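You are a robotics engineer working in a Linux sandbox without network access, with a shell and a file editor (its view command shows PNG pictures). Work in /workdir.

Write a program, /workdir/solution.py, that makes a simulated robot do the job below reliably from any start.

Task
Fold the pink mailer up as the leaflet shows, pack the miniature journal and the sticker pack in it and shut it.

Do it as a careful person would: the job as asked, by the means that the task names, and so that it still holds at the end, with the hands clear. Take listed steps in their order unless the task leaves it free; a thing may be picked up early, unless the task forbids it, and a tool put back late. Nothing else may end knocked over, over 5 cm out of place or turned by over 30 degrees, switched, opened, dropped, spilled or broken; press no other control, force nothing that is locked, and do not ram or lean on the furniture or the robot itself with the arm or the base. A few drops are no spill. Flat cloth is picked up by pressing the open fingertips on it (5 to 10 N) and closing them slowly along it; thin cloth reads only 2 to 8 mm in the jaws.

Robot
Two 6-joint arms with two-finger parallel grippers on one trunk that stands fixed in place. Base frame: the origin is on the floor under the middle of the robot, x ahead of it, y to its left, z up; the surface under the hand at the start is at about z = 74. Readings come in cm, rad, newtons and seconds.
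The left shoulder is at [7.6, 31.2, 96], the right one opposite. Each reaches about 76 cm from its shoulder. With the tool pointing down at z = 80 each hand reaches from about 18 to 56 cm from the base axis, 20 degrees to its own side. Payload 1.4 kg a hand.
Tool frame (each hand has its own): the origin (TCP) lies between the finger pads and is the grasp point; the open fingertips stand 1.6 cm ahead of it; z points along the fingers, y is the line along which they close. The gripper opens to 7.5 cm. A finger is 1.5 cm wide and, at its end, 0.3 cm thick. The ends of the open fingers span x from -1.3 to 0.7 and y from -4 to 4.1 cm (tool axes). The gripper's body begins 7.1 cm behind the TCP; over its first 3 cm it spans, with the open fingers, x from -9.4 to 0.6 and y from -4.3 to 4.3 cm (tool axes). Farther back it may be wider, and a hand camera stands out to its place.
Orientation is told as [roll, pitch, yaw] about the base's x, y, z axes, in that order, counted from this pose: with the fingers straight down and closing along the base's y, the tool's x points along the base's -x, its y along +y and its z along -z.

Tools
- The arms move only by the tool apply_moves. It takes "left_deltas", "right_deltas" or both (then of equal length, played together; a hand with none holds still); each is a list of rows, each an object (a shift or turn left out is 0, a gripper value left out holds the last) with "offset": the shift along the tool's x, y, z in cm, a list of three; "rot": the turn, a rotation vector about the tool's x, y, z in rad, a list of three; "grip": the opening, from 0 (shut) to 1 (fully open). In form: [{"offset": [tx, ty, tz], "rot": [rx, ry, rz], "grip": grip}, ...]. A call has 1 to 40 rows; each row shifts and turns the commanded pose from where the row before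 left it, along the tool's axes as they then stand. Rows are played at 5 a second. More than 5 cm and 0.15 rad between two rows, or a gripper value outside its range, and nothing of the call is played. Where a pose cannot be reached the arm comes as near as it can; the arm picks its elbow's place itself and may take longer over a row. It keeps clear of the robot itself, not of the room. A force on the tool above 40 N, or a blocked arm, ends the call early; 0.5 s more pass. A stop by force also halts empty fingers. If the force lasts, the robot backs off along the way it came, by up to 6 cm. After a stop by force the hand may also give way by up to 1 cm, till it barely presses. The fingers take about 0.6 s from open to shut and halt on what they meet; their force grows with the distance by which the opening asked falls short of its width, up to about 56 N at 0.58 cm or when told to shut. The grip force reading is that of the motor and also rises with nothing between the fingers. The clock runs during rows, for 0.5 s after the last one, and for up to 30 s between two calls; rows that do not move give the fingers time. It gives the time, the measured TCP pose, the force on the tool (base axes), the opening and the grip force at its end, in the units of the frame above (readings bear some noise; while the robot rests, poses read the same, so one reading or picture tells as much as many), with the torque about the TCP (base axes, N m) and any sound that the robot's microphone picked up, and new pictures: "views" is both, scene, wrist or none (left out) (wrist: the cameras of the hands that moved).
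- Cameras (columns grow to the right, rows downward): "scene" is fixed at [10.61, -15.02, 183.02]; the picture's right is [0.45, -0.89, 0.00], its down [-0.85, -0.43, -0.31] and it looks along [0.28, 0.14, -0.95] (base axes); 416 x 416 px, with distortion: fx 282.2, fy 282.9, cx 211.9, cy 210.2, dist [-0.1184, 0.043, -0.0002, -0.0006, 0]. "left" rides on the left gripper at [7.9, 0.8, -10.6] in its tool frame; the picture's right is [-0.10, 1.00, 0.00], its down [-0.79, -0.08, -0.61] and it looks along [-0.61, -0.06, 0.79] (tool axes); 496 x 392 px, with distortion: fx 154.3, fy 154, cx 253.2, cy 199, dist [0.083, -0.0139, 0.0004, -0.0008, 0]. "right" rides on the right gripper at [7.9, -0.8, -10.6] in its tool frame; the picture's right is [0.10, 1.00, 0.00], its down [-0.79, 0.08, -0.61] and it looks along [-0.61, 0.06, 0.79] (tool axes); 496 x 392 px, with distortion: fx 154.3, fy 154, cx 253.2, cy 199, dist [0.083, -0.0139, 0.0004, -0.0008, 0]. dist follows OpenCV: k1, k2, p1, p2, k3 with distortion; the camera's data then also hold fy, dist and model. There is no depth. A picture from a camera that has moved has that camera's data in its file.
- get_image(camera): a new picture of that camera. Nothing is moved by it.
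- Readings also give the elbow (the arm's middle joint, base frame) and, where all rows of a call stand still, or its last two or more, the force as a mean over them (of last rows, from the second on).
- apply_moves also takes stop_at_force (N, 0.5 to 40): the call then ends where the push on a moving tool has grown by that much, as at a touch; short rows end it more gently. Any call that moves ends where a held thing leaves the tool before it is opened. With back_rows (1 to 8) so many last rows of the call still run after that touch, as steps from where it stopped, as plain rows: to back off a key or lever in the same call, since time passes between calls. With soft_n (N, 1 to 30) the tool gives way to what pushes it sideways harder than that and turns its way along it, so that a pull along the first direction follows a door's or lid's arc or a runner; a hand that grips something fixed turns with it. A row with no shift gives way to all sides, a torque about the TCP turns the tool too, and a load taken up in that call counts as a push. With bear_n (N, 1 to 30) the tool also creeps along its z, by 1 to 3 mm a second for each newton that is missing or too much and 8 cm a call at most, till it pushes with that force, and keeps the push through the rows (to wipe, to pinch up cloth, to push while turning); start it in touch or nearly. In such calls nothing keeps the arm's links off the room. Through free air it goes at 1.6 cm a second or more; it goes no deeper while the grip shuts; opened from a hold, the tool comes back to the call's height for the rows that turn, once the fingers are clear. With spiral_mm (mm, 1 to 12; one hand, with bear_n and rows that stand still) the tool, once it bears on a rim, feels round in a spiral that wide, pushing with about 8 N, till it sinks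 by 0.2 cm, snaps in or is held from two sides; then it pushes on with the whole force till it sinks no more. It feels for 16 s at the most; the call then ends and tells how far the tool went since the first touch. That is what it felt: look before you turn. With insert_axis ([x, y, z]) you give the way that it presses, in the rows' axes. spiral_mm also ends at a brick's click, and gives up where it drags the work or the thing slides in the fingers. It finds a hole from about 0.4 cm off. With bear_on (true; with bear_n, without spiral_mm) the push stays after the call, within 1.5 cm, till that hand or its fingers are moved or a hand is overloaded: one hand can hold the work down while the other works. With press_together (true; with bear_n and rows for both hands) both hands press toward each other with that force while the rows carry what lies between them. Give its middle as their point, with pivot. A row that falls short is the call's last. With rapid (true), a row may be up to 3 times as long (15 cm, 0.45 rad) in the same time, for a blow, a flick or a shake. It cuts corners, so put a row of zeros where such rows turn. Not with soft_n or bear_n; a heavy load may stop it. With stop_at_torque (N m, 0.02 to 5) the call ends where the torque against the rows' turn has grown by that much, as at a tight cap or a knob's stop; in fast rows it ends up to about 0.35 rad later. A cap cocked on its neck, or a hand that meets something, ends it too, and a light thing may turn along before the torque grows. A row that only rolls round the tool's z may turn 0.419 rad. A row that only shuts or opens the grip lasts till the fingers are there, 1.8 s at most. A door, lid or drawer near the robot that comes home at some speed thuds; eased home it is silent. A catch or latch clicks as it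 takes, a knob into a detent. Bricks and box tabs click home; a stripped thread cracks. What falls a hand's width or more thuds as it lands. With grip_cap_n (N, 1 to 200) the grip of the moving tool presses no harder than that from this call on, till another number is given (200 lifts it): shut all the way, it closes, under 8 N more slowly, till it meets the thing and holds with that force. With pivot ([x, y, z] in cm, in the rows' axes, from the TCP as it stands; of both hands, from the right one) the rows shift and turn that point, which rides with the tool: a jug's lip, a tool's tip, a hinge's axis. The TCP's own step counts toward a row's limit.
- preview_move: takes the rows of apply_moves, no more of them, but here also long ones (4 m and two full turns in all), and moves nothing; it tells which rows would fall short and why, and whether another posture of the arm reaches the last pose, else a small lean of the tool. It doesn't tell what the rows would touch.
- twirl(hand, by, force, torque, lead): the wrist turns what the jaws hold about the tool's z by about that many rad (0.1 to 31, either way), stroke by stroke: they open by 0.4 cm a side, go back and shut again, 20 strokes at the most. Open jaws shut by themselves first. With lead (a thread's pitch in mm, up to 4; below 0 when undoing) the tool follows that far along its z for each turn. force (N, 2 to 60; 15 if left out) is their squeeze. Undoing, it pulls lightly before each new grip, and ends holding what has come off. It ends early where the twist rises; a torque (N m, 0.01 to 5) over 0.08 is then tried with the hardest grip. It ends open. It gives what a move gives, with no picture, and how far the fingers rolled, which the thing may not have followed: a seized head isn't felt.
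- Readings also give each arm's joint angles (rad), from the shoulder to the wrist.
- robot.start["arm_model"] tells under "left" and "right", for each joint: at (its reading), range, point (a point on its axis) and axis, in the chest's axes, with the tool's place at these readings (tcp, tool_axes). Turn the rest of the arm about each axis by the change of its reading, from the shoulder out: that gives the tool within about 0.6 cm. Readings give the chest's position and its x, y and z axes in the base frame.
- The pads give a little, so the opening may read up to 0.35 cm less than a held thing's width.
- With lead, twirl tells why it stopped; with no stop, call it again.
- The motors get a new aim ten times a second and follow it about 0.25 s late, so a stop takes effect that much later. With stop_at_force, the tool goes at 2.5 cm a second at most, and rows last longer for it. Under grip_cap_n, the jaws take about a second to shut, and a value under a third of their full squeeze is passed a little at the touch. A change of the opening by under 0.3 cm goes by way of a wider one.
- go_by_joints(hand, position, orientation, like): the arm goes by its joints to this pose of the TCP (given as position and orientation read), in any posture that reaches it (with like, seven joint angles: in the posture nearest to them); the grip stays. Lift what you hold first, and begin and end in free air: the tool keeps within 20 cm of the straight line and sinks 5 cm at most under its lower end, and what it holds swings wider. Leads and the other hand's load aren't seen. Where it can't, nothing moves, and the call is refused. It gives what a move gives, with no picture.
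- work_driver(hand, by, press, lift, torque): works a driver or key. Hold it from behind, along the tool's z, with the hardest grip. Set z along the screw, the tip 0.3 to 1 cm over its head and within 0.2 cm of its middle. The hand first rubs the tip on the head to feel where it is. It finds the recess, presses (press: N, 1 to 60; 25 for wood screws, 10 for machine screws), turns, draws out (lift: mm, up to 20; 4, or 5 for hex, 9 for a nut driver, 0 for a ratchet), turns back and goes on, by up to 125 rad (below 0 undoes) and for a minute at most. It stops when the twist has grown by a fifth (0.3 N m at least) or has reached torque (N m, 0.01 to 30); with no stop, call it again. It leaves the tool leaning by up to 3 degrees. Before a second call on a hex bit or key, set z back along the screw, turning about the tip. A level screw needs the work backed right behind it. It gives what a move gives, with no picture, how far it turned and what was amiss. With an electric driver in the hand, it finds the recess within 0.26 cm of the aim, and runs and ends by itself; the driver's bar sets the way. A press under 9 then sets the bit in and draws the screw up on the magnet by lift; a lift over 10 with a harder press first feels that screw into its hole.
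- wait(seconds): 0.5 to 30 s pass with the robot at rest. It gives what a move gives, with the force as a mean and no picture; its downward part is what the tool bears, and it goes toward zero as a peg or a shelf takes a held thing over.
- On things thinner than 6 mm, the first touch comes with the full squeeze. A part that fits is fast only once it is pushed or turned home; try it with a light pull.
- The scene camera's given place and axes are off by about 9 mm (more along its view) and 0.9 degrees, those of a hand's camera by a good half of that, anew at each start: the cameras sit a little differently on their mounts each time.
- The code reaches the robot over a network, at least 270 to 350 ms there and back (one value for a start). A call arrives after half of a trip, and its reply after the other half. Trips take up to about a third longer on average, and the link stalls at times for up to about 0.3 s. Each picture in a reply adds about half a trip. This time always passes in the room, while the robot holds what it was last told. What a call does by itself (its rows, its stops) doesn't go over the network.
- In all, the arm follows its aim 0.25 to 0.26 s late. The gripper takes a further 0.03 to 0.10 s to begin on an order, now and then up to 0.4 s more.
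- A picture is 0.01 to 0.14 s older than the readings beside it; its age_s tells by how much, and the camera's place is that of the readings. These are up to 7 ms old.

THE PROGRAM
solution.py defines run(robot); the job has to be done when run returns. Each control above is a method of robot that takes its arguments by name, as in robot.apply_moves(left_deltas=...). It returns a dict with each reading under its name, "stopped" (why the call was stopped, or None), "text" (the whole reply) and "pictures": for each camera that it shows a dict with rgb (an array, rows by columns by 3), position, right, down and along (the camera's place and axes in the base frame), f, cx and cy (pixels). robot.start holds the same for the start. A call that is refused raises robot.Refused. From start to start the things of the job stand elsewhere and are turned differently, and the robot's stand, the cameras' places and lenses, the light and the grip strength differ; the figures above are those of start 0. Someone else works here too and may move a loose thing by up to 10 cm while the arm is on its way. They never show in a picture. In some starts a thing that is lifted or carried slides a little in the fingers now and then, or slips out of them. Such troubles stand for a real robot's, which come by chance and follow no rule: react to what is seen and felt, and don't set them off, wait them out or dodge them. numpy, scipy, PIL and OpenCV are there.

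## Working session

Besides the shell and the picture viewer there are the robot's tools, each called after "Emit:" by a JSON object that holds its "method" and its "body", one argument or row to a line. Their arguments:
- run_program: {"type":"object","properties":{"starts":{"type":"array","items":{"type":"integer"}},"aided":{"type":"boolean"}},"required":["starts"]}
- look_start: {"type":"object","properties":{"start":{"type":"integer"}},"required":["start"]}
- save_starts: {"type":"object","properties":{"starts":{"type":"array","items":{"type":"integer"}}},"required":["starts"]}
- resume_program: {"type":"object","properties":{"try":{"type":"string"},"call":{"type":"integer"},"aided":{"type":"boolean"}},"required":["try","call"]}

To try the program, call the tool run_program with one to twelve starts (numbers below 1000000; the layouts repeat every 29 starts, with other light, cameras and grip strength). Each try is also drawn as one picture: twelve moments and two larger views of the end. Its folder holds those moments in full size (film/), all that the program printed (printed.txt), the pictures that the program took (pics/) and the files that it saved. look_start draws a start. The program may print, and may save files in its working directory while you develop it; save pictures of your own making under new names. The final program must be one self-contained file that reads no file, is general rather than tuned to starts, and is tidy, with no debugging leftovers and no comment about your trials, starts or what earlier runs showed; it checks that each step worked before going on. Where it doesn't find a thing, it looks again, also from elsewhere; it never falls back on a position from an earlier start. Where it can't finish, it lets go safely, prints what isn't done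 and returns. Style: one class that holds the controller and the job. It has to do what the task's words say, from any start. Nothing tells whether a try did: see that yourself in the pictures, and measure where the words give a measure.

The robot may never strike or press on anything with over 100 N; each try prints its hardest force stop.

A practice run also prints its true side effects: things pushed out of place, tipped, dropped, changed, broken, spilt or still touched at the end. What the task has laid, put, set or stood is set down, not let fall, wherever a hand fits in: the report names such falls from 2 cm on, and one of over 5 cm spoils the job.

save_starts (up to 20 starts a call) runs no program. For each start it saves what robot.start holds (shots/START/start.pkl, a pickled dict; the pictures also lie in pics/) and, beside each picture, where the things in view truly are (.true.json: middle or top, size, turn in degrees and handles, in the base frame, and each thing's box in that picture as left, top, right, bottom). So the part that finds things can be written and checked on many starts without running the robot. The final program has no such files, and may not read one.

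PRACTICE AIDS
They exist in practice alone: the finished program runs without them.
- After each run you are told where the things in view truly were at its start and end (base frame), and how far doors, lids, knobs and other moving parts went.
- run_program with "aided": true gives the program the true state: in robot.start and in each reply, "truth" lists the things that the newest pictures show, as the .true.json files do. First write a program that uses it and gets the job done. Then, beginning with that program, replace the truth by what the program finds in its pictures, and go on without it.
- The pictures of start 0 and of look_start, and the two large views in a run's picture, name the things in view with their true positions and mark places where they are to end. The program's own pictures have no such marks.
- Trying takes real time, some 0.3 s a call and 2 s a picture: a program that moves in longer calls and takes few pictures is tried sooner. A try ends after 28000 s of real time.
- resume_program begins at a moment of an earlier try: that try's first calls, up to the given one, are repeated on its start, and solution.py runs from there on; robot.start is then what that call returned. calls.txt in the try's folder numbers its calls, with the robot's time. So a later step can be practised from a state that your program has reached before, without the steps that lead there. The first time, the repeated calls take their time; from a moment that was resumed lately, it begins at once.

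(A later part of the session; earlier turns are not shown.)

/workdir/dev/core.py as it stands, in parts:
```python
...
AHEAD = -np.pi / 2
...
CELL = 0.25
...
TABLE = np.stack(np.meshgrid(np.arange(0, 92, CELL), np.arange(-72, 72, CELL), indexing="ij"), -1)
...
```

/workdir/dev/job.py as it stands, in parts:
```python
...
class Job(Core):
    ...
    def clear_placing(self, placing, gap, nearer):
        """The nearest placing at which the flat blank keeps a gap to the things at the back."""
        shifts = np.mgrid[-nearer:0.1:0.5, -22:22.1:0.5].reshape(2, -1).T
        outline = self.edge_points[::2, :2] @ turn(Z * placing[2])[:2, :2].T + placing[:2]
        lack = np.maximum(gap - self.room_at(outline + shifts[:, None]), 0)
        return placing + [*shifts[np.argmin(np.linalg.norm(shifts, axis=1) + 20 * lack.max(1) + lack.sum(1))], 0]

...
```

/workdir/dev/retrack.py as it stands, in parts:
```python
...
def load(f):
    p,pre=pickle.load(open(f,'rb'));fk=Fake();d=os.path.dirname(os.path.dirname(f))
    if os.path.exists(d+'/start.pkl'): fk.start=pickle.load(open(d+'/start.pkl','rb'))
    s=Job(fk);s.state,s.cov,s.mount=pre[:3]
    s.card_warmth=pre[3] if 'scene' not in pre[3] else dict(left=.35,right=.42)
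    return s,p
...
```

Emit:
{"method": "run_program", "body": {
  "starts": [8,10,11,12,13,14,15,16,17,18],
  "aided": true
}}

```text
start 8: the program ran to its end; ended at 1319 s after 533 calls; force stops 0; side effects: none; picture: runs/094_start8/film.png
truly, at the start (base frame, cm): pink mailer middle [42.9, -7.2, 74.1], turned 56.0 degrees; miniature journal middle [36.4, 22.6, 74.9], turned 67.0 degrees; pink mailer inside top [42.6, -7.0, 74.3], turned 56.0 degrees; sticker pack middle [34.2, -37.6, 74.8], turned 1.0 degrees; pink mailer left inner wall middle [32.3, -23.3, 74.1], turned to 0.0 degrees (shut 90.0, open 0.0); pink mailer lid middle [28.3, 2.5, 74.1], turned to -0.0 degrees (shut 90.0, open 0.0); pink mailer left wall top middle [34.0, -20.6, 74.1], turned to 0.0 degrees (shut 90.0, open 0.0); pink mailer tuck flap middle [21.4, 7.1, 74.1], turned to -0.0 degrees (shut 90.0, open 0.0); pink mailer left outer wall middle [35.9, -17.9, 74.1], turned to -0.0 degrees (shut 90.0, open 0.0); pink mailer right lid wing middle [34.2, 11.6, 74.1], turned to 0.0 degrees (shut 90.0, open 0.0); pink mailer left back ear middle [29.0, -12.5, 74.1], turned to 0.0 degrees (shut 90.0, open 0.0); pink mailer back wall middle [35.5, -2.3, 74.1], turned to -0.0 degrees (shut 90.0, open 0.0); pink mailer left front ear middle [43.5, -22.1, 74.1], turned to -0.0 degrees (shut 90.0, open 0.0); pink mailer left lid wing middle [22.2, -6.5, 74.1], turned to 0.0 degrees (shut 90.0, open 0.0); pink mailer right back ear middle [42.4, 7.7, 74.1], turned to 0.0 degrees (shut 90.0, open 0.0); pink mailer front wall middle [50.3, -12.1, 74.1], turned to 0.0 degrees (shut 90.0, open 0.0)
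truly, at the end (base frame, cm): pink mailer middle [36.7, -1.1, 74.1], turned -89.0 degrees; pink mailer right wall top middle [36.8, -10.6, 80.0], turned to 90.9 degrees (shut 90.0, open 0.0); pink mailer left wall top middle [36.6, 8.4, 80.1], turned to 86.6 degrees (shut 90.0, open 0.0); pink mailer right outer wall middle [36.8, -11.0, 77.1], turned to 89.5 degrees (shut 90.0, open 0.0); pink mailer left outer wall middle [36.6, 8.7, 77.1], turned to 89.5 degrees (shut 90.0, open 0.0); pink mailer right inner wall middle [36.8, -10.3, 77.1], turned to 88.4 degrees (shut 90.0, open 0.0); pink mailer left lid wing middle [36.6, 7.3, 77.7], turned to 96.7 degrees (shut 90.0, open 0.0)
truly, parts that move: pink mailer left inner wall turns from 90 (shut) to 0 (open) degrees: 0 at the start, 0 to 110.4 on the way, 92.7 at the end; pink mailer lid turns from 90 (shut) to 0 (open) degrees: -0 at the start, -16.1 to 91 on the way, 91 at the end; pink mailer left wall top turns from 90 (shut) to 0 (open) degrees: 0 at the start, 0 to 93.8 on the way, 86.6 at the end; pink mailer tuck flap turns from 90 (shut) to 0 (open) degrees: -0 at the start, -0 to 116.1 on the way, 88.6 at the end; pink mailer left outer wall turns from 90 (shut) to 0 (open) degrees: -0 at the start, -0 to 90.4 on the way, 89.5 at the end; pink mailer right lid wing turns from 90 (shut) to 0 (open) degrees: 0 at the start, 0 to 168.4 on the way, 99.4 at the end; pink mailer left back ear turns from 90 (shut) to 0 (open) degrees: 0 at the start, -9.8 to 157.1 on the way, 89.5 at the end; pink mailer back wall turns from 90 (shut) to 0 (open) degrees: -0 at the start, -0.6 to 110.1 on the way, 91.3 at the end
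Trouble: the blank could not be slid into place.

start 10: the program ran to its end; ended at 650 s after 347 calls; force stops 0; side effects: none; picture: runs/094_start10/film.png
truly, at the start (base frame, cm): pink mailer middle [34.6, 4.3, 74.1], turned -87.0 degrees; miniature journal middle [27.8, 41.3, 74.9], turned 121.0 degrees; pink mailer inside top [35.0, 4.3, 74.3], turned -87.0 degrees; sticker pack middle [43.5, -25.1, 74.8], turned -48.0 degrees; pink mailer right front ear middle [26.5, -8.3, 74.1], turned to -0.0 degrees (shut 90.0, open 0.0); pink mailer right outer wall middle [35.3, -8.5, 74.1], turned to -0.0 degrees (shut 90.0, open 0.0); pink mailer front wall middle [25.8, 3.8, 74.1], turned to 0.0 degrees (shut 90.0, open 0.0); pink mailer right wall top middle [35.4, -11.8, 74.1], turned to 0.0 degrees (shut 90.0, open 0.0); pink mailer right inner wall middle [35.6, -15.0, 74.1], turned to 0.0 degrees (shut 90.0, open 0.0); pink mailer left inner wall middle [33.7, 23.5, 74.1], turned to 0.0 degrees (shut 90.0, open 0.0); pink mailer left wall top middle [33.9, 20.3, 74.1], turned to 0.0 degrees (shut 90.0, open 0.0); pink mailer left outer wall middle [34.0, 17.0, 74.1], turned to -0.0 degrees (shut 90.0, open 0.0); pink mailer right back ear middle [43.9, -7.4, 74.1], turned to 0.0 degrees (shut 90.0, open 0.0); pink mailer left front ear middle [25.4, 15.9, 74.1], turned to -0.0 degrees (shut 90.0, open 0.0); pink mailer left back ear middle [42.8, 16.8, 74.1], turned to 0.0 degrees (shut 90.0, open 0.0); pink mailer back wall middle [43.5, 4.7, 74.1], turned to -0.0 degrees (shut 90.0, open 0.0)
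truly, at the end (base frame, cm): pink mailer middle [38.8, 2.8, 74.2], turned -88.0 degrees; miniature journal middle [42.2, 45.0, 74.9], turned 91.0 degrees; pink mailer inside top [39.2, 2.9, 74.3], turned -88.0 degrees; sticker pack middle [44.3, -40.9, 74.8], turned -91.0 degrees; pink mailer left inner wall middle [38.1, 22.1, 74.2], turned to -0.0 degrees (shut 90.0, open 0.0); pink mailer left wall top middle [38.2, 18.9, 74.2], turned to 0.1 degrees (shut 90.0, open 0.0); pink mailer right inner wall middle [39.4, -16.5, 74.2], turned to 0.1 degrees (shut 90.0, open 0.0); pink mailer left front ear middle [29.6, 14.6, 74.2], turned to 0.0 degrees (shut 90.0, open 0.0); pink mailer left outer wall middle [38.3, 15.6, 74.1], turned to -0.0 degrees (shut 90.0, open 0.0); pink mailer right wall top middle [39.3, -13.2, 74.2], turned to 0.4 degrees (shut 90.0, open 0.0); pink mailer right front ear middle [30.5, -9.6, 74.2], turned to 0.0 degrees (shut 90.0, open 0.0); pink mailer right outer wall middle [39.2, -9.9, 74.1], turned to -0.0 degrees (shut 90.0, open 0.0); pink mailer left back ear middle [47.1, 15.2, 74.2], turned to 0.1 degrees (shut 90.0, open 0.0); pink mailer right back ear middle [47.9, -9.0, 74.2], turned to 0.0 degrees (shut 90.0, open 0.0)
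truly, parts that move: pink mailer right front ear turns from 90 (shut) to 0 (open) degrees: -0 at the start, -0 to -0 on the way, 0 at the end; pink mailer right outer wall turns from 90 (shut) to 0 (open) degrees: -0 at the start, -0 to -0 on the way, -0 at the end; pink mailer front wall turns from 90 (shut) to 0 (open) degrees: 0 at the start, 0 to 0.1 on the way, 0.1 at the end; pink mailer right wall top turns from 90 (shut) to 0 (open) degrees: 0 at the start, 0 to 0.4 on the way, 0.4 at the end; pink mailer right inner wall turns from 90 (shut) to 0 (open) degrees: 0 at the start, 0 to 0.1 on the way, 0.1 at the end; pink mailer left inner wall turns from 90 (shut) to 0 (open) degrees: 0 at the start, 0 to 0 on the way, -0 at the end; pink mailer left wall top turns from 90 (shut) to 0 (open) degrees: 0 at the start, 0 to 0.1 on the way, 0.1 at the end; pink mailer left outer wall turns from 90 (shut) to 0 (open) degrees: -0 at the start, -0 to -0 on the way, -0 at the end
Trouble: the blank could not be slid into place.
Trouble: the blank could not be slid into place.
Trouble: the blank could not be slid into place.
Trouble: the blank could not be slid into place.

start 11: the program ran to its end; ended at 1103 s after 447 calls; force stops 0; side effects: none; picture: runs/094_start11/film.png
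truly, at the start (base frame, cm): pink mailer middle [45.0, -7.3, 74.1], turned -102.0 degrees; miniature journal middle [50.0, 31.7, 74.9], turned 38.0 degrees; pink mailer inside top [45.4, -7.4, 74.3], turned -102.0 degrees; sticker pack middle [60.8, -34.4, 74.8], turned 35.0 degrees; pink mailer right inner wall middle [40.8, -26.2, 74.1], turned to 0.0 degrees (shut 90.0, open 0.0); pink mailer right wall top middle [41.5, -23.0, 74.1], turned to 0.0 degrees (shut 90.0, open 0.0); pink mailer right front ear middle [33.8, -17.3, 74.1], turned to -0.0 degrees (shut 90.0, open 0.0); pink mailer right outer wall middle [42.2, -19.8, 74.1], turned to -0.0 degrees (shut 90.0, open 0.0); pink mailer right back ear middle [50.9, -21.0, 74.1], turned to 0.0 degrees (shut 90.0, open 0.0)
truly, at the end (base frame, cm): pink mailer right wall top middle [37.3, -9.3, 80.0], turned to 91.0 degrees (shut 90.0, open 0.0); pink mailer left wall top middle [36.8, 9.7, 80.1], turned to 87.3 degrees (shut 90.0, open 0.0); pink mailer right outer wall middle [37.3, -9.7, 77.1], turned to 89.5 degrees (shut 90.0, open 0.0); pink mailer left outer wall middle [36.8, 10.0, 77.1], turned to 89.5 degrees (shut 90.0, open 0.0); pink mailer right inner wall middle [37.3, -8.9, 77.1], turned to 88.3 degrees (shut 90.0, open 0.0); pink mailer left inner wall middle [36.8, 9.3, 77.2], turned to 91.9 degrees (shut 90.0, open 0.0); pink mailer left lid wing middle [36.8, 8.7, 77.7], turned to 95.5 degrees (shut 90.0, open 0.0)
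truly, parts that move: pink mailer right inner wall turns from 90 (shut) to 0 (open) degrees: 0 at the start, 0 to 109.6 on the way, 88.3 at the end; pink mailer right wall top turns from 90 (shut) to 0 (open) degrees: 0 at the start, 0 to 92.7 on the way, 91 at the end; pink mailer right front ear turns from 90 (shut) to 0 (open) degrees: -0 at the start, -13.8 to 139.2 on the way, 89.5 at the end; pink mailer right outer wall turns from 90 (shut) to 0 (open) degrees: -0 at the start, -0.1 to 90.5 on the way, 89.5 at the end; pink mailer right back ear turns from 90 (shut) to 0 (open) degrees: 0 at the start, -10.5 to 166.7 on the way, 89.5 at the end; pink mailer left inner wall turns from 90 (shut) to 0 (open) degrees: 0 at the start, 0 to 111.2 on the way, 91.9 at the end; pink mailer left front ear turns from 90 (shut) to 0 (open) degrees: -0 at the start, -13.8 to 138.9 on the way, 89.5 at the end; pink mailer front wall turns from 90 (shut) to 0 (open) degrees: 0 at the start, 0 to 141.4 on the way, 88.9 at the end

start 12: the program ran to its end; ended at 1119 s after 462 calls; force stops 1, the hardest at 40 N; side effects: none; picture: runs/094_start12/film.png
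truly, at the start (base frame, cm): pink mailer middle [40.7, 9.8, 74.1], turned -76.0 degrees; miniature journal middle [52.6, 38.5, 74.9], turned 105.0 degrees; pink mailer inside top [41.1, 9.8, 74.3], turned -76.0 degrees; sticker pack middle [46.0, -18.4, 74.8], turned 0.0 degrees; pink mailer right front ear middle [35.1, -4.1, 74.1], turned to -0.0 degrees (shut 90.0, open 0.0); pink mailer front wall middle [32.1, 7.7, 74.1], turned to 0.0 degrees (shut 90.0, open 0.0); pink mailer right outer wall middle [43.7, -2.7, 74.1], turned to -0.0 degrees (shut 90.0, open 0.0); pink mailer right wall top middle [44.5, -5.9, 74.1], turned to 0.0 degrees (shut 90.0, open 0.0); pink mailer right inner wall middle [45.2, -9.0, 74.1], turned to 0.0 degrees (shut 90.0, open 0.0); pink mailer left front ear middle [29.3, 19.5, 74.1], turned to -0.0 degrees (shut 90.0, open 0.0); pink mailer right back ear middle [52.0, 0.0, 74.1], turned to 0.0 degrees (shut 90.0, open 0.0); pink mailer back wall middle [49.3, 11.8, 74.1], turned to -0.0 degrees (shut 90.0, open 0.0); pink mailer left outer wall middle [37.7, 22.2, 74.1], turned to -0.0 degrees (shut 90.0, open 0.0); pink mailer left wall top middle [36.9, 25.4, 74.1], turned to 0.0 degrees (shut 90.0, open 0.0); pink mailer left inner wall middle [36.1, 28.5, 74.1], turned to 0.0 degrees (shut 90.0, open 0.0); pink mailer left back ear middle [46.3, 23.6, 74.1], turned to 0.0 degrees (shut 90.0, open 0.0)
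truly, at the end (base frame, cm): pink mailer middle [36.7, -0.5, 74.1], turned -89.0 degrees; pink mailer right wall top middle [36.8, -10.0, 80.0], turned to 91.2 degrees (shut 90.0, open 0.0); pink mailer left wall top middle [36.6, 9.0, 80.1], turned to 87.0 degrees (shut 90.0, open 0.0); pink mailer right outer wall middle [36.8, -10.3, 77.1], turned to 89.5 degrees (shut 90.0, open 0.0); pink mailer right inner wall middle [36.8, -9.6, 77.1], turned to 88.1 degrees (shut 90.0, open 0.0); pink mailer left outer wall middle [36.6, 9.4, 77.1], turned to 89.5 degrees (shut 90.0, open 0.0); pink mailer left lid wing middle [36.6, 7.9, 77.7], turned to 98.7 degrees (shut 90.0, open 0.0)
truly, parts that move: pink mailer right front ear turns from 90 (shut) to 0 (open) degrees: -0 at the start, -15.9 to 138.9 on the way, 89.5 at the end; pink mailer front wall turns from 90 (shut) to 0 (open) degrees: 0 at the start, -0.1 to 142.1 on the way, 88.9 at the end; pink mailer right outer wall turns from 90 (shut) to 0 (open) degrees: -0 at the start, -0.1 to 90.5 on the way, 89.5 at the end; pink mailer right wall top turns from 90 (shut) to 0 (open) degrees: 0 at the start, 0 to 92.1 on the way, 91.2 at the end; pink mailer right inner wall turns from 90 (shut) to 0 (open) degrees: 0 at the start, 0 to 109 on the way, 88.1 at the end; pink mailer left front ear turns from 90 (shut) to 0 (open) degrees: -0 at the start, -15.9 to 138.6 on the way, 89.5 at the end; pink mailer right back ear turns from 90 (shut) to 0 (open) degrees: 0 at the start, -11.3 to 167.2 on the way, 89.5 at the end; pink mailer back wall turns from 90 (shut) to 0 (open) degrees: -0 at the start, -0.4 to 110.9 on the way, 91.3 at the end
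Trouble: a move ended early (stopped in row 2 (left hand): the force on the tool passed its limit at 40 N (the readings are from after the stop); the commanded pose is now the measured one).

start 13: the program ran to its end; ended at 586 s after 248 calls; force stops 1, the hardest at 40 N; side effects: none; picture: runs/094_start13/film.png
truly, at the start (base frame, cm): pink mailer middle [42.9, 12.6, 74.1], turned -58.0 degrees; miniature journal middle [41.6, 52.2, 74.9], turned -90.0 degrees; pink mailer inside top [43.3, 12.9, 74.3], turned -58.0 degrees; sticker pack middle [41.2, -16.8, 74.8], turned -162.0 degrees; pink mailer front wall middle [35.5, 8.0, 74.1], turned to 0.0 degrees (shut 90.0, open 0.0); pink mailer right front ear middle [42.0, -2.2, 74.1], turned to -0.0 degrees (shut 90.0, open 0.0); pink mailer left wall top middle [34.4, 26.3, 74.1], turned to 0.0 degrees (shut 90.0, open 0.0); pink mailer left outer wall middle [36.2, 23.5, 74.1], turned to -0.0 degrees (shut 90.0, open 0.0); pink mailer left inner wall middle [32.7, 29.0, 74.1], turned to 0.0 degrees (shut 90.0, open 0.0); pink mailer left front ear middle [29.1, 18.3, 74.1], turned to -0.0 degrees (shut 90.0, open 0.0); pink mailer left back ear middle [43.9, 27.5, 74.1], turned to 0.0 degrees (shut 90.0, open 0.0); pink mailer right outer wall middle [49.7, 1.8, 74.1], turned to -0.0 degrees (shut 90.0, open 0.0); pink mailer right wall top middle [51.5, -1.0, 74.1], turned to 0.0 degrees (shut 90.0, open 0.0); pink mailer back wall middle [50.5, 17.3, 74.1], turned to -0.0 degrees (shut 90.0, open 0.0); pink mailer right inner wall middle [53.2, -3.7, 74.1], turned to 0.0 degrees (shut 90.0, open 0.0); pink mailer left lid wing middle [52.2, 31.2, 74.1], turned to 0.0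 degrees (shut 90.0, open 0.0)
truly, at the end (base frame, cm): pink mailer middle [39.2, 15.3, 74.2], turned -88.0 degrees; miniature journal middle [44.0, 56.6, 74.9], turned -90.0 degrees; pink mailer inside top [39.6, 15.3, 74.3], turned -88.0 degrees; sticker pack middle [42.0, -42.8, 74.8], turned 88.0 degrees; pink mailer left inner wall middle [38.5, 34.4, 75.3], turned to 7.6 degrees (shut 90.0, open 0.0); pink mailer left front ear middle [30.3, 27.1, 75.4], turned to 0.1 degrees (shut 90.0, open 0.0); pink mailer left wall top middle [38.6, 31.4, 74.2], turned to 11.6 degrees (shut 90.0, open 0.0); pink mailer left outer wall middle [38.7, 28.1, 74.2], turned to 0.0 degrees (shut 90.0, open 0.0); pink mailer left back ear middle [47.5, 27.7, 74.2], turned to 0.0 degrees (shut 90.0, open 0.0); pink mailer front wall middle [30.7, 15.0, 75.4], turned to 24.6 degrees (shut 90.0, open 0.0); pink mailer left lid wing middle [56.5, 26.8, 74.6], turned to 11.5 degrees (shut 90.0, open 0.0); pink mailer back wall middle [48.1, 15.6, 74.2], turned to 0.5 degrees (shut 90.0, open 0.0); pink mailer right front ear middle [31.3, 2.9, 75.4], turned to 0.7 degrees (shut 90.0, open 0.0)
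truly, parts that move: pink mailer front wall turns from 90 (shut) to 0 (open) degrees: 0 at the start, 0 to 57.3 on the way, 24.6 at the end; pink mailer right front ear turns from 90 (shut) to 0 (open) degrees: -0 at the start, -1.2 to 0.8 on the way, 0.7 at the end; pink mailer left wall top turns from 90 (shut) to 0 (open) degrees: 0 at the start, 0 to 39.5 on the way, 11.6 at the end; pink mailer left outer wall turns from 90 (shut) to 0 (open) degrees: -0 at the start, -0.1 to 14.4 on the way, 0 at the end; pink mailer left inner wall turns from 90 (shut) to 0 (open) degrees: 0 at the start, 0 to 28.6 on the way, 7.6 at the end; pink mailer left front ear turns from 90 (shut) to 0 (open) degrees: -0 at the start, -2.8 to 0.1 on the way, 0.1 at the end; pink mailer left back ear turns from 90 (shut) to 0 (open) degrees: 0 at the start, 0 to 0 on the way, 0 at the end; pink mailer right outer wall turns from 90 (shut) to 0 (open) degrees: -0 at the start, -0 to 4.2 on the way, 0 at the end
Trouble: a move ended early (stopped in row 11 (right hand): the arm was blocked; the commanded pose is now the measured one).
Trouble: a move ended early (stopped in row 11 (right hand): the arm was blocked; the commanded pose is now the measured one).
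Trouble: a move ended early (stopped in row 11 (right hand): the arm was blocked; the commanded pose is now the measured one).
Trouble: a move ended early (stopped in row 7 (left hand): the force on the tool passed its limit at 40 N (the readings are from after the stop); the commanded pose is now the measured one).

start 14: the program ran to its end; ended at 1109 s after 449 calls; force stops 0; side effects: none; picture: runs/094_start14/film.png
truly, at the start (base frame, cm): pink mailer middle [37.7, 7.0, 74.1], turned -105.0 degrees; miniature journal middle [35.8, 38.8, 74.9], turned 61.0 degrees; pink mailer inside top [38.1, 6.9, 74.3], turned -105.0 degrees; sticker pack middle [45.1, -34.1, 74.8], turned -111.0 degrees; pink mailer left inner wall middle [42.9, 25.6, 74.1], turned to 0.0 degrees (shut 90.0, open 0.0); leaflet middle [72.3, -34.8, 87.3], turned -101.0 degrees; pink mailer left front ear middle [32.5, 21.0, 74.1], turned to -0.0 degrees (shut 90.0, open 0.0); pink mailer left wall top middle [42.0, 22.5, 74.1], turned to 0.0 degrees (shut 90.0, open 0.0); pink mailer right inner wall middle [32.6, -11.6, 74.1], turned to 0.0 degrees (shut 90.0, open 0.0); pink mailer left outer wall middle [41.1, 19.3, 74.1], turned to -0.0 degrees (shut 90.0, open 0.0)
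truly, at the end (base frame, cm): pink mailer right wall top middle [38.1, -9.1, 80.0], turned to 90.5 degrees (shut 90.0, open 0.0); pink mailer left wall top middle [37.8, 9.9, 80.1], turned to 83.7 degrees (shut 90.0, open 0.0); pink mailer right outer wall middle [38.1, -9.5, 77.1], turned to 89.5 degrees (shut 90.0, open 0.0); pink mailer right inner wall middle [38.1, -8.7, 77.1], turned to 88.8 degrees (shut 90.0, open 0.0); pink mailer left outer wall middle [37.8, 10.2, 77.1], turned to 89.6 degrees (shut 90.0, open 0.0)
truly, parts that move: pink mailer left inner wall turns from 90 (shut) to 0 (open) degrees: 0 at the start, 0 to 111.5 on the way, 95.6 at the end; pink mailer left front ear turns from 90 (shut) to 0 (open) degrees: -0 at the start, -11.7 to 139 on the way, 89.5 at the end; pink mailer left wall top turns from 90 (shut) to 0 (open) degrees: 0 at the start, 0 to 90 on the way, 83.7 at the end; pink mailer right inner wall turns from 90 (shut) to 0 (open) degrees: 0 at the start, 0 to 109.6 on the way, 88.8 at the end; pink mailer left outer wall turns from 90 (shut) to 0 (open) degrees: -0 at the start, -0.1 to 90.4 on the way, 89.6 at the end; pink mailer left back ear turns from 90 (shut) to 0 (open) degrees: 0 at the start, -9.7 to 160.2 on the way, 89.5 at the end; pink mailer front wall turns from 90 (shut) to 0 (open) degrees: 0 at the start, 0 to 140.4 on the way, 88.6 at the end; pink mailer right wall top turns from 90 (shut) to 0 (open) degrees: 0 at the start, 0 to 91.4 on the way, 90.5 at the end

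start 15: the program ran to its end; ended at 1107 s after 465 calls; force stops 0; side effects: none; picture: runs/094_start15/film.png
truly, at the start (base frame, cm): pink mailer middle [40.4, 8.5, 74.1], turned -101.0 degrees; miniature journal middle [52.4, 36.0, 74.9], turned 58.0 degrees; pink mailer inside top [40.8, 8.5, 74.3], turned -101.0 degrees; sticker pack middle [27.4, -25.3, 74.8], turned 143.0 degrees; pink mailer right front ear middle [29.6, -1.7, 74.1], turned to -0.0 degrees (shut 90.0, open 0.0); pink mailer right wall top middle [37.4, -7.3, 74.1], turned to 0.0 degrees (shut 90.0, open 0.0); pink mailer right inner wall middle [36.8, -10.4, 74.1], turned to 0.0 degrees (shut 90.0, open 0.0); pink mailer right outer wall middle [38.0, -4.0, 74.1], turned to -0.0 degrees (shut 90.0, open 0.0); pink mailer front wall middle [31.7, 10.2, 74.1], turned to 0.0 degrees (shut 90.0, open 0.0); pink mailer right back ear middle [46.7, -5.0, 74.1], turned to 0.0 degrees (shut 90.0, open 0.0); pink mailer back wall middle [49.1, 6.9, 74.1], turned to -0.0 degrees (shut 90.0, open 0.0); pink mailer left front ear middle [34.1, 22.1, 74.1], turned to -0.0 degrees (shut 90.0, open 0.0); pink mailer right lid wing middle [55.7, -5.5, 74.1], turned to 0.0 degrees (shut 90.0, open 0.0); pink mailer left outer wall middle [42.8, 21.1, 74.1], turned to -0.0 degrees (shut 90.0, open 0.0); pink mailer lid middle [57.6, 5.2, 74.1], turned to -0.0 degrees (shut 90.0, open 0.0); pink mailer left inner wall middle [44.0, 27.5, 74.1], turned to 0.0 degrees (shut 90.0, open 0.0)
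truly, at the end (base frame, cm): pink mailer right wall top middle [37.8, -9.4, 80.1], turned to 90.4 degrees (shut 90.0, open 0.0); pink mailer left wall top middle [37.1, 9.6, 80.1], turned to 83.2 degrees (shut 90.0, open 0.0); pink mailer left outer wall middle [37.0, 9.9, 77.1], turned to 89.6 degrees (shut 90.0, open 0.0); pink mailer right inner wall middle [37.7, -9.0, 77.1], turned to 88.9 degrees (shut 90.0, open 0.0); pink mailer left inner wall middle [37.1, 9.2, 77.2], turned to 96.1 degrees (shut 90.0, open 0.0); leaflet middle [66.9, -34.9, 87.3], turned -80.0 degrees
truly, parts that move: pink mailer right front ear turns from 90 (shut) to 0 (open) degrees: -0 at the start, -15.1 to 139.6 on the way, 89.5 at the end; pink mailer right wall top turns from 90 (shut) to 0 (open) degrees: 0 at the start, 0 to 92.2 on the way, 90.4 at the end; pink mailer right inner wall turns from 90 (shut) to 0 (open) degrees: 0 at the start, 0 to 112.1 on the way, 88.9 at the end; pink mailer right outer wall turns from 90 (shut) to 0 (open) degrees: -0 at the start, -0.1 to 90.5 on the way, 89.5 at the end; pink mailer front wall turns from 90 (shut) to 0 (open) degrees: 0 at the start, 0 to 142 on the way, 88.5 at the end; pink mailer right back ear turns from 90 (shut) to 0 (open) degrees: 0 at the start, -9.8 to 168.9 on the way, 89.5 at the end; pink mailer back wall turns from 90 (shut) to 0 (open) degrees: -0 at the start, -0.8 to 111.6 on the way, 91.3 at the end; pink mailer left front ear turns from 90 (shut) to 0 (open) degrees: -0 at the start, -15.1 to 139.7 on the way, 89.5 at the end

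start 16: the program ran to its end; ended at 1156 s after 480 calls; force stops 0; side effects: none; picture: runs/094_start16/film.png
truly, at the start (base frame, cm): pink mailer middle [52.5, 5.6, 74.1], turned 137.0 degrees; miniature journal middle [45.4, 37.7, 74.9], turned 140.0 degrees; pink mailer inside top [52.2, 5.3, 74.3], turned 137.0 degrees; sticker pack middle [39.7, -32.8, 74.8], turned -20.0 degrees; pink mailer right inner wall middle [38.4, 18.9, 74.1], turned to 0.0 degrees (shut 90.0, open 0.0); pink mailer right wall top middle [40.8, 16.7, 74.1], turned to 0.0 degrees (shut 90.0, open 0.0); pink mailer right outer wall middle [43.1, 14.4, 74.1], turned to -0.0 degrees (shut 90.0, open 0.0); pink mailer right back ear middle [37.7, 7.6, 74.1], turned to 0.0 degrees (shut 90.0, open 0.0); pink mailer right front ear middle [49.6, 20.3, 74.1], turned to -0.0 degrees (shut 90.0, open 0.0); pink mailer right lid wing middle [32.4, 0.2, 74.1], turned to 0.0 degrees (shut 90.0, open 0.0); pink mailer back wall middle [46.4, -0.8, 74.1], turned to -0.0 degrees (shut 90.0, open 0.0); pink mailer front wall middle [58.5, 12.0, 74.1], turned to 0.0 degrees (shut 90.0, open 0.0); pink mailer lid middle [40.4, -7.2, 74.1], turned to -0.0 degrees (shut 90.0, open 0.0); pink mailer tuck flap middle [34.7, -13.2, 74.1], turned to -0.0 degrees (shut 90.0, open 0.0); pink mailer left back ear middle [55.3, -9.0, 74.1], turned to 0.0 degrees (shut 90.0, open 0.0); pink mailer left outer wall middle [61.8, -3.2, 74.1], turned to -0.0 degrees (shut 90.0, open 0.0)
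truly, at the end (base frame, cm): pink mailer right wall top middle [38.8, -9.7, 80.1], turned to 90.0 degrees (shut 90.0, open 0.0); pink mailer left wall top middle [38.8, 9.3, 80.1], turned to 81.9 degrees (shut 90.0, open 0.0); pink mailer right outer wall middle [38.8, -10.1, 77.1], turned to 89.5 degrees (shut 90.0, open 0.0); pink mailer left outer wall middle [38.8, 9.6, 77.1], turned to 89.6 degrees (shut 90.0, open 0.0); pink mailer right inner wall middle [38.8, -9.4, 77.1], turned to 89.3 degrees (shut 90.0, open 0.0); pink mailer left inner wall middle [38.8, 8.9, 77.2], turned to 97.3 degrees (shut 90.0, open 0.0)
truly, parts that move: pink mailer right inner wall turns from 90 (shut) to 0 (open) degrees: 0 at the start, 0 to 110.6 on the way, 89.3 at the end; pink mailer right wall top turns from 90 (shut) to 0 (open) degrees: 0 at the start, 0 to 91.9 on the way, 90 at the end; pink mailer right outer wall turns from 90 (shut) to 0 (open) degrees: -0 at the start, -0.1 to 90.5 on the way, 89.5 at the end; pink mailer right back ear turns from 90 (shut) to 0 (open) degrees: 0 at the start, -9.9 to 167 on the way, 89.5 at the end; pink mailer right front ear turns from 90 (shut) to 0 (open) degrees: -0 at the start, -12.4 to 138.6 on the way, 89.5 at the end; pink mailer right lid wing turns from 90 (shut) to 0 (open) degrees: 0 at the start, 0 to 166.3 on the way, 98.1 at the end; pink mailer back wall turns from 90 (shut) to 0 (open) degrees: -0 at the start, -0.7 to 111.5 on the way, 91.3 at the end; pink mailer front wall turns from 90 (shut) to 0 (open) degrees: 0 at the start, 0 to 140.7 on the way, 89 at the end

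start 17: the program ran to its end; ended at 1162 s after 472 calls; force stops 0; side effects: none; picture: runs/094_start17/film.png
truly, at the start (base frame, cm): pink mailer middle [49.8, 16.3, 74.1], turned -136.0 degrees; miniature journal middle [52.7, 42.5, 74.9], turned 81.0 degrees; pink mailer inside top [50.1, 16.0, 74.3], turned -136.0 degrees; sticker pack middle [45.1, -12.7, 74.8], turned 104.0 degrees; pink mailer right inner wall middle [36.0, 2.8, 74.1], turned to 0.0 degrees (shut 90.0, open 0.0); pink mailer right wall top middle [38.3, 5.1, 74.1], turned to 0.0 degrees (shut 90.0, open 0.0); pink mailer right outer wall middle [40.7, 7.4, 74.1], turned to -0.0 degrees (shut 90.0, open 0.0); pink mailer right front ear middle [35.0, 14.1, 74.1], turned to -0.0 degrees (shut 90.0, open 0.0); pink mailer right back ear middle [47.2, 1.6, 74.1], turned to 0.0 degrees (shut 90.0, open 0.0); pink mailer right lid wing middle [54.4, -3.9, 74.1], turned to 0.0 degrees (shut 90.0, open 0.0); pink mailer front wall middle [43.6, 22.6, 74.1], turned to 0.0 degrees (shut 90.0, open 0.0); pink mailer back wall middle [56.0, 10.0, 74.1], turned to -0.0 degrees (shut 90.0, open 0.0); pink mailer lid middle [62.1, 3.8, 74.1], turned to -0.0 degrees (shut 90.0, open 0.0); pink mailer left front ear middle [52.3, 31.0, 74.1], turned to -0.0 degrees (shut 90.0, open 0.0)
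truly, at the end (base frame, cm): pink mailer right wall top middle [38.2, -10.4, 80.1], turned to 89.8 degrees (shut 90.0, open 0.0); pink mailer left wall top middle [38.2, 8.7, 80.1], turned to 83.6 degrees (shut 90.0, open 0.0); pink mailer right outer wall middle [38.2, -10.7, 77.1], turned to 89.5 degrees (shut 90.0, open 0.0); pink mailer left outer wall middle [38.2, 9.0, 77.1], turned to 89.6 degrees (shut 90.0, open 0.0); pink mailer left inner wall middle [38.2, 8.3, 77.2], turned to 95.7 degrees (shut 90.0, open 0.0); pink mailer right inner wall middle [38.2, -10.0, 77.2], turned to 89.5 degrees (shut 90.0, open 0.0); pink mailer left lid wing middle [38.2, 7.7, 77.6], turned to 93.7 degrees (shut 90.0, open 0.0)
truly, parts that move: pink mailer right inner wall turns from 90 (shut) to 0 (open) degrees: 0 at the start, 0 to 111 on the way, 89.5 at the end; pink mailer right wall top turns from 90 (shut) to 0 (open) degrees: 0 at the start, 0 to 91.4 on the way, 89.8 at the end; pink mailer right outer wall turns from 90 (shut) to 0 (open) degrees: -0 at the start, -0.1 to 90.5 on the way, 89.5 at the end; pink mailer right front ear turns from 90 (shut) to 0 (open) degrees: -0 at the start, -14.6 to 138.5 on the way, 89.5 at the end; pink mailer right back ear turns from 90 (shut) to 0 (open) degrees: 0 at the start, -8.9 to 159.7 on the way, 89.5 at the end; pink mailer right lid wing turns from 90 (shut) to 0 (open) degrees: 0 at the start, 0 to 162.3 on the way, 95.7 at the end; pink mailer front wall turns from 90 (shut) to 0 (open) degrees: 0 at the start, 0 to 141.8 on the way, 89.1 at the end; pink mailer back wall turns from 90 (shut) to 0 (open) degrees: -0 at the start, -0.4 to 109.8 on the way, 91.3 at the end

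start 18: the program ran to its end; ended at 1217 s after 483 calls; force stops 0; side effects: none; picture: runs/094_start18/film.png
truly, at the start (base frame, cm): pink mailer middle [47.5, -2.5, 74.1], turned -162.0 degrees; miniature journal middle [35.2, 39.6, 74.9], turned 84.0 degrees; pink mailer inside top [47.6, -2.9, 74.3], turned -162.0 degrees; sticker pack middle [41.7, -37.3, 74.8], turned 4.0 degrees; pink mailer right inner wall middle [29.1, -8.4, 74.1], turned to -0.0 degrees (shut 90.0, open 0.0); pink mailer right back ear middle [38.6, -14.5, 74.1], turned to 0.0 degrees (shut 90.0, open 0.0); pink mailer right wall top middle [32.2, -7.4, 74.1], turned to -0.0 degrees (shut 90.0, open 0.0); pink mailer right outer wall middle [35.3, -6.4, 74.1], turned to -0.0 degrees (shut 90.0, open 0.0); pink mailer right lid wing middle [42.5, -22.6, 74.1], turned to 0.0 degrees (shut 90.0, open 0.0); pink mailer right front ear middle [33.3, 2.1, 74.1], turned to -0.0 degrees (shut 90.0, open 0.0); pink mailer back wall middle [50.2, -10.9, 74.1], turned to -0.0 degrees (shut 90.0, open 0.0); pink mailer lid middle [52.9, -19.2, 74.1], turned to -0.0 degrees (shut 90.0, open 0.0); pink mailer front wall middle [44.8, 5.9, 74.1], turned to 0.0 degrees (shut 90.0, open 0.0); pink mailer tuck flap middle [55.4, -27.1, 74.1], turned to -0.0 degrees (shut 90.0, open 0.0); pink mailer left back ear middle [61.7, -7.1, 74.1], turned to 0.0 degrees (shut 90.0, open 0.0); pink mailer left lid wing middle [63.2, -16.0, 74.1], turned to 0.0 degrees (shut 90.0, open 0.0)
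truly, at the end (base frame, cm): pink mailer right wall top middle [39.5, -10.0, 80.1], turned to 89.4 degrees (shut 90.0, open 0.0); pink mailer left wall top middle [38.8, 9.1, 80.1], turned to 86.2 degrees (shut 90.0, open 0.0); pink mailer right outer wall middle [39.5, -10.3, 77.1], turned to 89.5 degrees (shut 90.0, open 0.0); pink mailer right inner wall middle [39.4, -9.6, 77.2], turned to 89.9 degrees (shut 90.0, open 0.0); pink mailer left outer wall middle [38.7, 9.4, 77.1], turned to 89.5 degrees (shut 90.0, open 0.0); pink mailer left inner wall middle [38.8, 8.7, 77.2], turned to 93.1 degrees (shut 90.0, open 0.0); pink mailer left lid wing middle [38.8, 8.1, 77.7], turned to 94.9 degrees (shut 90.0, open 0.0)
truly, parts that move: pink mailer right inner wall turns from 90 (shut) to 0 (open) degrees: -0 at the start, -0 to 109.8 on the way, 89.9 at the end; pink mailer right back ear turns from 90 (shut) to 0 (open) degrees: 0 at the start, -9 to 165 on the way, 89.6 at the end; pink mailer right wall top turns from 90 (shut) to 0 (open) degrees: -0 at the start, -0 to 91.8 on the way, 89.4 at the end; pink mailer right outer wall turns from 90 (shut) to 0 (open) degrees: -0 at the start, -0.1 to 90.5 on the way, 89.5 at the end; pink mailer right lid wing turns from 90 (shut) to 0 (open) degrees: 0 at the start, 0 to 166.4 on the way, 98.2 at the end; pink mailer right front ear turns from 90 (shut) to 0 (open) degrees: -0 at the start, -13.3 to 138.5 on the way, 89.5 at the end; pink mailer back wall turns from 90 (shut) to 0 (open) degrees: -0 at the start, -0.6 to 111.5 on the way, 91.3 at the end; pink mailer lid turns from 90 (shut) to 0 (open) degrees: -0 at the start, -16.8 to 91 on the way, 91 at the end
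```

```bash
cd /workdir; cat > dev/Z <<'E'
#!/usr/bin/env bash
# troubles of the last batch, without repeats
/workdir/dev/S "TROUBLE|EXC|BADLOOK|NEAREST|CK (shut)|TEXT.*(force|thud)" 250 | sed -E 's/ real [0-9]+//; s/ [LR]w=[0-9]+//g' | awk '/==/{delete s} !s[$2 $3 ($2=="NEAREST"?"":$4 $NF)]++' | cut -c1-${1:-170}
E
chmod +x dev/Z; dev/Z
```

```text
== 094_start10
[132] TROUBLE the blank could not be slid into place ['calibrate:393', 'square_up:389']
[345] EXC AssertionError('cal') ['exp:3', 'go:64']
== 094_start11
[445] CK shut t 1092.8 M(37.1 0.2 0.1 -88.0 0.0) J(38.4 3.9 1.2 86.0 0.0) P(38.4 -3.1 1.1 93.0 0.0)
== 094_start12
[55] TEXT stopped in row 2 (left hand) 40 N; the commanded pose is now the measured one
[56] TROUBLE row 2 (left hand) 40 N ['put_aside:313', 'release:304']
[460] CK shut t 1109.3 M(36.7 -0.5 0.1 -89.0 0.0) J(38.2 3.4 1.2 85.0 0.0) P(37.7 -3.7 1.1 -88.0 0.0)
== 094_start13
[131] NEAREST line_tracks:346 left (40.6 39.4 80.3) (-0.54 1.14 1.07 1.48 0.79 -0.81) 2
[148] TROUBLE row 11 (right hand): the arm was blocked ['start_walls:500', 'start_back:481']
[237] TEXT stopped in row 7 (left hand) 40 N; the commanded pose is now the measured one
[238] TROUBLE row 7 (left hand) 40 N ['start_walls:495', 'pinch_side:454']
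[245] EXC AssertionError('start') ['exp:3', 'go:64']
== 094_start14
[447] CK shut t 1098.8 M(37.9 0.4 0.1 -89.0 0.0) J(39.4 3.9 1.2 88.0 0.0) P(38.9 -3.1 1.1 -86.0 0.0) Li=96
== 094_start15
[463] CK shut t 1097.8 M(37.4 0.1 0.1 -88.0 0.0) J(37.9 3.6 1.2 88.0 0.0) P(37.7 -3.3 1.1 95.0 0.0) lid=91 Lt=83 Li=96
== 094_start16
[478] CK shut t 1146.8 M(38.8 -0.2 0.1 -90.0 0.0) P(40.0 -3.9 1.1 -86.0 0.0) lid=91 Lt=82 Li=97
== 094_start17
[470] CK shut t 1152.1 M(38.2 -0.9 0.1 -90.0 0.0) J(39.5 2.8 1.2 85.0 0.0) P(38.5 -4.2 1.1 92.0 0.0) lid=91 Li=96
== 094_start18
[481] CK shut t 1206.8 M(39.1 -0.4 0.1 -88.0 0.0) J(40.0 2.7 1.2 88.0 0.0) P(39.4 -4.0 1.1 95.0 0.0) lid=91
== 094_start8
[137] TROUBLE the blank could not be slid into place ['calibrate:393', 'square_up:389']
[531] CK shut t 1308.8 M(36.7 -1.1 0.1 -89.0 0.0) J(37.9 2.3 1.2 87.0 0.0) P(37.4 -4.7 1.1 94.0 0.0) B=91 lid=91
```

```bash
cd /workdir; python3 - <<'E'
import pickle,glob,sys;sys.path.insert(0,'dev')
print([(f.split('/')[1][9:],list(d['bench'][:2]),float(d['edge'])) for f in sorted(glob.glob('runs/09[04]*/ck_survey.pkl')) if (d:=pickle.load(open(f,'rb')))].__repr__().replace('np.float64',''))
E
W=150 dev/R 094_start10 "CK asideP" TROUBLE | sed -E 's/drag_blank://; s/track track_blank:[0-9]+//' | grep -v square_up | sed -n '2,20p'; W=150 dev/R 094_start8 "CK asideP" TROUBLE | grep "track.* r " | cut -d'(' -f2 | cut -d')' -f1 | tr '\n' ';';  W=150 dev/R 094_start12 "CK survey" TROUBLE | tail -5
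```

```text
[('0', [(39.0), (3.0)], 19.5), ('2', [(39.0), (2.0)], 23.5), ('3', [(39.0), (2.0)], 29.0), ('4', [(39.0), (3.0)], 24.5), ('5', [(43.5), (2.0)], 34.5), ('6', [(39.0), (2.0)], 24.0), ('7', [(39.0), (10.0)], 23.5), ('9', [(42.0), (2.0)], 33.0), ('10', [(39.0), (2.0)], 19.5), ('11', [(39.0), (2.0)], 29.0), ('12', [(39.0), (2.0)], 29.5), ('13', [(39.0), (15.5)], 24.5), ('14', [(39.0), (2.0)], 24.0), ('15', [(39.0), (2.0)], 19.0), ('16', [(39.0), (2.0)], 27.5), ('17', [(39.0), (2.0)], 29.0), ('18', [(39.0), (2.0)], 27.5), ('8', [(39.0), (2.0)], 24.5)]
[71]  l 0.98 (34.1 3.5 0.2 -88.9) 
[72]  r 0.99 (34.1 3.5 0.2 -88.8) 
[73] 366 L(-11.1 2.9 4.3) R(11.0 2.8 4.3)
[74] 367 L(-11.0 3.2 0.7) f(1 0 -7) R(11.0 2.8 0.5) f(0 0 -5)
[75] 371 L(-9.6 7.4 0.6) e(-0.2 -0.9 0.2) f(1 4 -8) R(12.7 6.5 0.4) e(0.0 -1.1 0.0) f(-1 -1 -6) | M(38.1 3.1 0.1 -88.0 0.0)
[76] 372 L(-9.1 8.3 3.7) R(12.4 7.5 3.8) e(-0.3 0.0 0.4) f(0 0 -2)
[78]  l 0.98 (37.5 2.2 0.1 -88.9) 
[79]  r 0.99 (37.5 2.1 0.1 -89.1) 
[80] 366 L(-11.1 3.2 4.4) R(11.0 2.9 4.4)
[81] 367 L(-11.0 3.1 0.6) f(1 0 -6) R(11.0 2.8 0.5) f(0 0 -5)
[82] 371 L(-10.9 4.0 0.6) e(-0.1 -0.8 0.2) f(1 4 -7) R(11.2 3.4 0.4) e(0.0 -0.9 0.0) f(-1 -1 -6) | M(38.7 2.9 0.1 -88.0 0.0)
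[83] 372 L(-10.5 5.0 3.7) R(11.0 4.5 3.7) f(0 0 -2)
[85]  l 0.98 (38.1 1.9 0.1 -89.0) 
[86]  r 0.98 (38.1 1.9 0.1 -89.1) 
[87] 366 L(-11.0 3.1 4.4) R(11.0 2.7 4.3)
[88] 367 L(-11.1 2.9 0.6) f(1 0 -6) R(11.0 2.8 0.4) f(0 0 -5)
[89] 371 L(-11.2 3.2 0.6) e(-0.2 -1.0 0.2) f(1 4 -7) R(10.9 2.8 0.4) e(-0.1 -0.9 -0.0) f(0 -1 -5)
[90] 372 L(-10.8 4.5 3.6) e(0.2 0.3 0.2) R(10.7 3.8 3.5) e(-0.3 0.1 0.2)
[92]  l 0.98 (38.1 1.9 0.1 -89.1) 
43.5 -6.4 -0.1 58.0;43.5 -3.7 -0.1 26.6;43.0 -1.8 -0.1 -6.5;41.9 -1.2 -0.1 -29.7;39.8 0.6 -0.1 -73.0;39.2 1.5 -0.1 -83.9;39.1 1.7 -0.1 -85.7;39.1 1.7 -0.1 -86.1;39.1 1.7 -0.1 -86.3;[53] carry:321 L(-33.1 8.3 1.7) w5.35/21.5 | J(41.6 43.6 1.7 90.0 1.0)
[54] put_aside:312 L(-33.2 8.4 0.9) e(0.1 0.0 1.0) f(0 1 -6) w5.35/21.5 | J(41.7 43.7 0.9 90.0 1.0)
[55] TEXT stopped in row 2 (left hand): the force on the tool passed its limit at 40 N (the readings are from after the stop); the commanded pose is n
[56] release:304 L(-33.2 8.5 0.5) w7.48/0.2 | J(41.7 44.1 0.9 90.0 0.0)
[56] TROUBLE a move ended early (stopped in row 2 (left hand): the force on the tool passed its limit at 40 N (the readings are from after the stop); 
```

```bash
cd /workdir; cat > /tmp/b.py <<'E'
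import pickle,glob,sys,json;sys.path.insert(0,'dev')
from job import *
class R: pass
for run in('094_start13','090_start7'):
    ck=pickle.load(open(f'runs/{run}/ck_survey.pkl','rb'));r=R();r.start=ck['_start'];s=Job(r);s.__dict__.update(ck)
    L=[t for c in pickle.load(open(f'runs/{run}/calls.pkl','rb')) for t in c[2].get('truth',[]) if t['name']=='leaflet'];print(run,L and {k:L[0][k] for k in('centre','yaw','size') if k in L[0]})
    print({x:float(TABLE[int(x/CELL),:int(92/CELL)][s.room[int(x/CELL),:int(92/CELL)]==0][:,1].max(initial=-99)) for x in range(50,74,2)})
    for yaw in (0,.12,.25):
      for x in (39,37,35):
        print(yaw,x,[(g,float(s.clear_placing(np.array([x,2,AHEAD+yaw]),g,0)[1])) for g in (3,2,1)],end=' | ')
      print()
E
python3 /tmp/b.py; W=150 dev/R 094_start13 "CK cal" TROUBLE | tail -7
```

```text
094_start13 {'centre': [72.9, -18.6, 87.3], 'yaw': -106.0, 'size': [42.0, 19.3, 26.5]}
{50: -57.25, 52: -57.25, 54: -57.25, 56: -57.0, 58: -57.0, 60: -28.25, 62: -20.75, 64: -12.75, 66: -5.75, 68: 2.75, 70: 4.75, 72: 4.75}
0 39 [(3, 15.5), (2, 14.0), (1, 11.5)] | 0 37 [(3, 12.0), (2, 8.5), (1, 3.0)] | 0 35 [(3, 4.0), (2, 2.0), (1, 2.0)] | 
0.12 39 [(3, 12.0), (2, 11.0), (1, 10.0)] | 0.12 37 [(3, 10.5), (2, 7.5), (1, 3.0)] | 0.12 35 [(3, 3.5), (2, 2.0), (1, 2.0)] | 
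0.25 39 [(3, 9.0), (2, 7.5), (1, 6.5)] | 0.25 37 [(3, 7.0), (2, 4.5), (1, 2.0)] | 0.25 35 [(3, 2.0), (2, 2.0), (1, 2.0)] | 
090_start7 {'centre': [69.6, -27.2, 87.3], 'yaw': -83.0, 'size': [42.0, 19.3, 26.5]}
{50: -57.75, 52: -57.75, 54: -57.0, 56: -56.75, 58: -7.0, 60: -6.75, 62: -6.25, 64: -6.0, 66: -6.0, 68: -5.5, 70: -5.25, 72: -5.0}
0 39 [(3, 10.0), (2, 9.0), (1, 8.0)] | 0 37 [(3, 10.0), (2, 9.0), (1, 8.0)] | 0 35 [(3, 9.5), (2, 8.5), (1, 6.5)] | 
0.12 39 [(3, 8.0), (2, 7.0), (1, 6.0)] | 0.12 37 [(3, 7.5), (2, 6.5), (1, 5.5)] | 0.12 35 [(3, 7.5), (2, 6.0), (1, 5.0)] | 
0.25 39 [(3, 5.5), (2, 4.5), (1, 3.5)] | 0.25 37 [(3, 5.0), (2, 4.0), (1, 3.0)] | 0.25 35 [(3, 4.5), (2, 3.5), (1, 2.5)] | 
[143] start_back:474 L(-24.0 10.9 6.9) w4.99/0.1
[144] start_back:475 L(-12.2 16.9 8.9) e(-1.0 0.3 -0.1) f(3 1 0) w1.02/1.8 | M(39.5 15.5 2.3 -89.0 21.0) Lw=9
[145] start_back:476 L(-11.8 17.0 9.0) e(-0.6 0.4 -0.0) w0.26/18.5 | M(39.7 15.5 1.9 -90.0 18.0) Lw=28
[147] start_back:480 R(-1.9 -1.5 3.4)
[148] TEXT stopped in row 11 (right hand): the arm was blocked; the commanded pose is now the measured one
[148] start_back:481 R(-2.1 -1.4 0.6) L(-11.2 17.0 4.7) w0.26/18.4 | M(39.2 14.7 0.2 -90.0 0.0) B=12 lid=5
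[148] TROUBLE a move ended early (stopped in row 11 (right hand): the arm was blocked; the commanded pose is now the measured one) ['start_walls:500',
```

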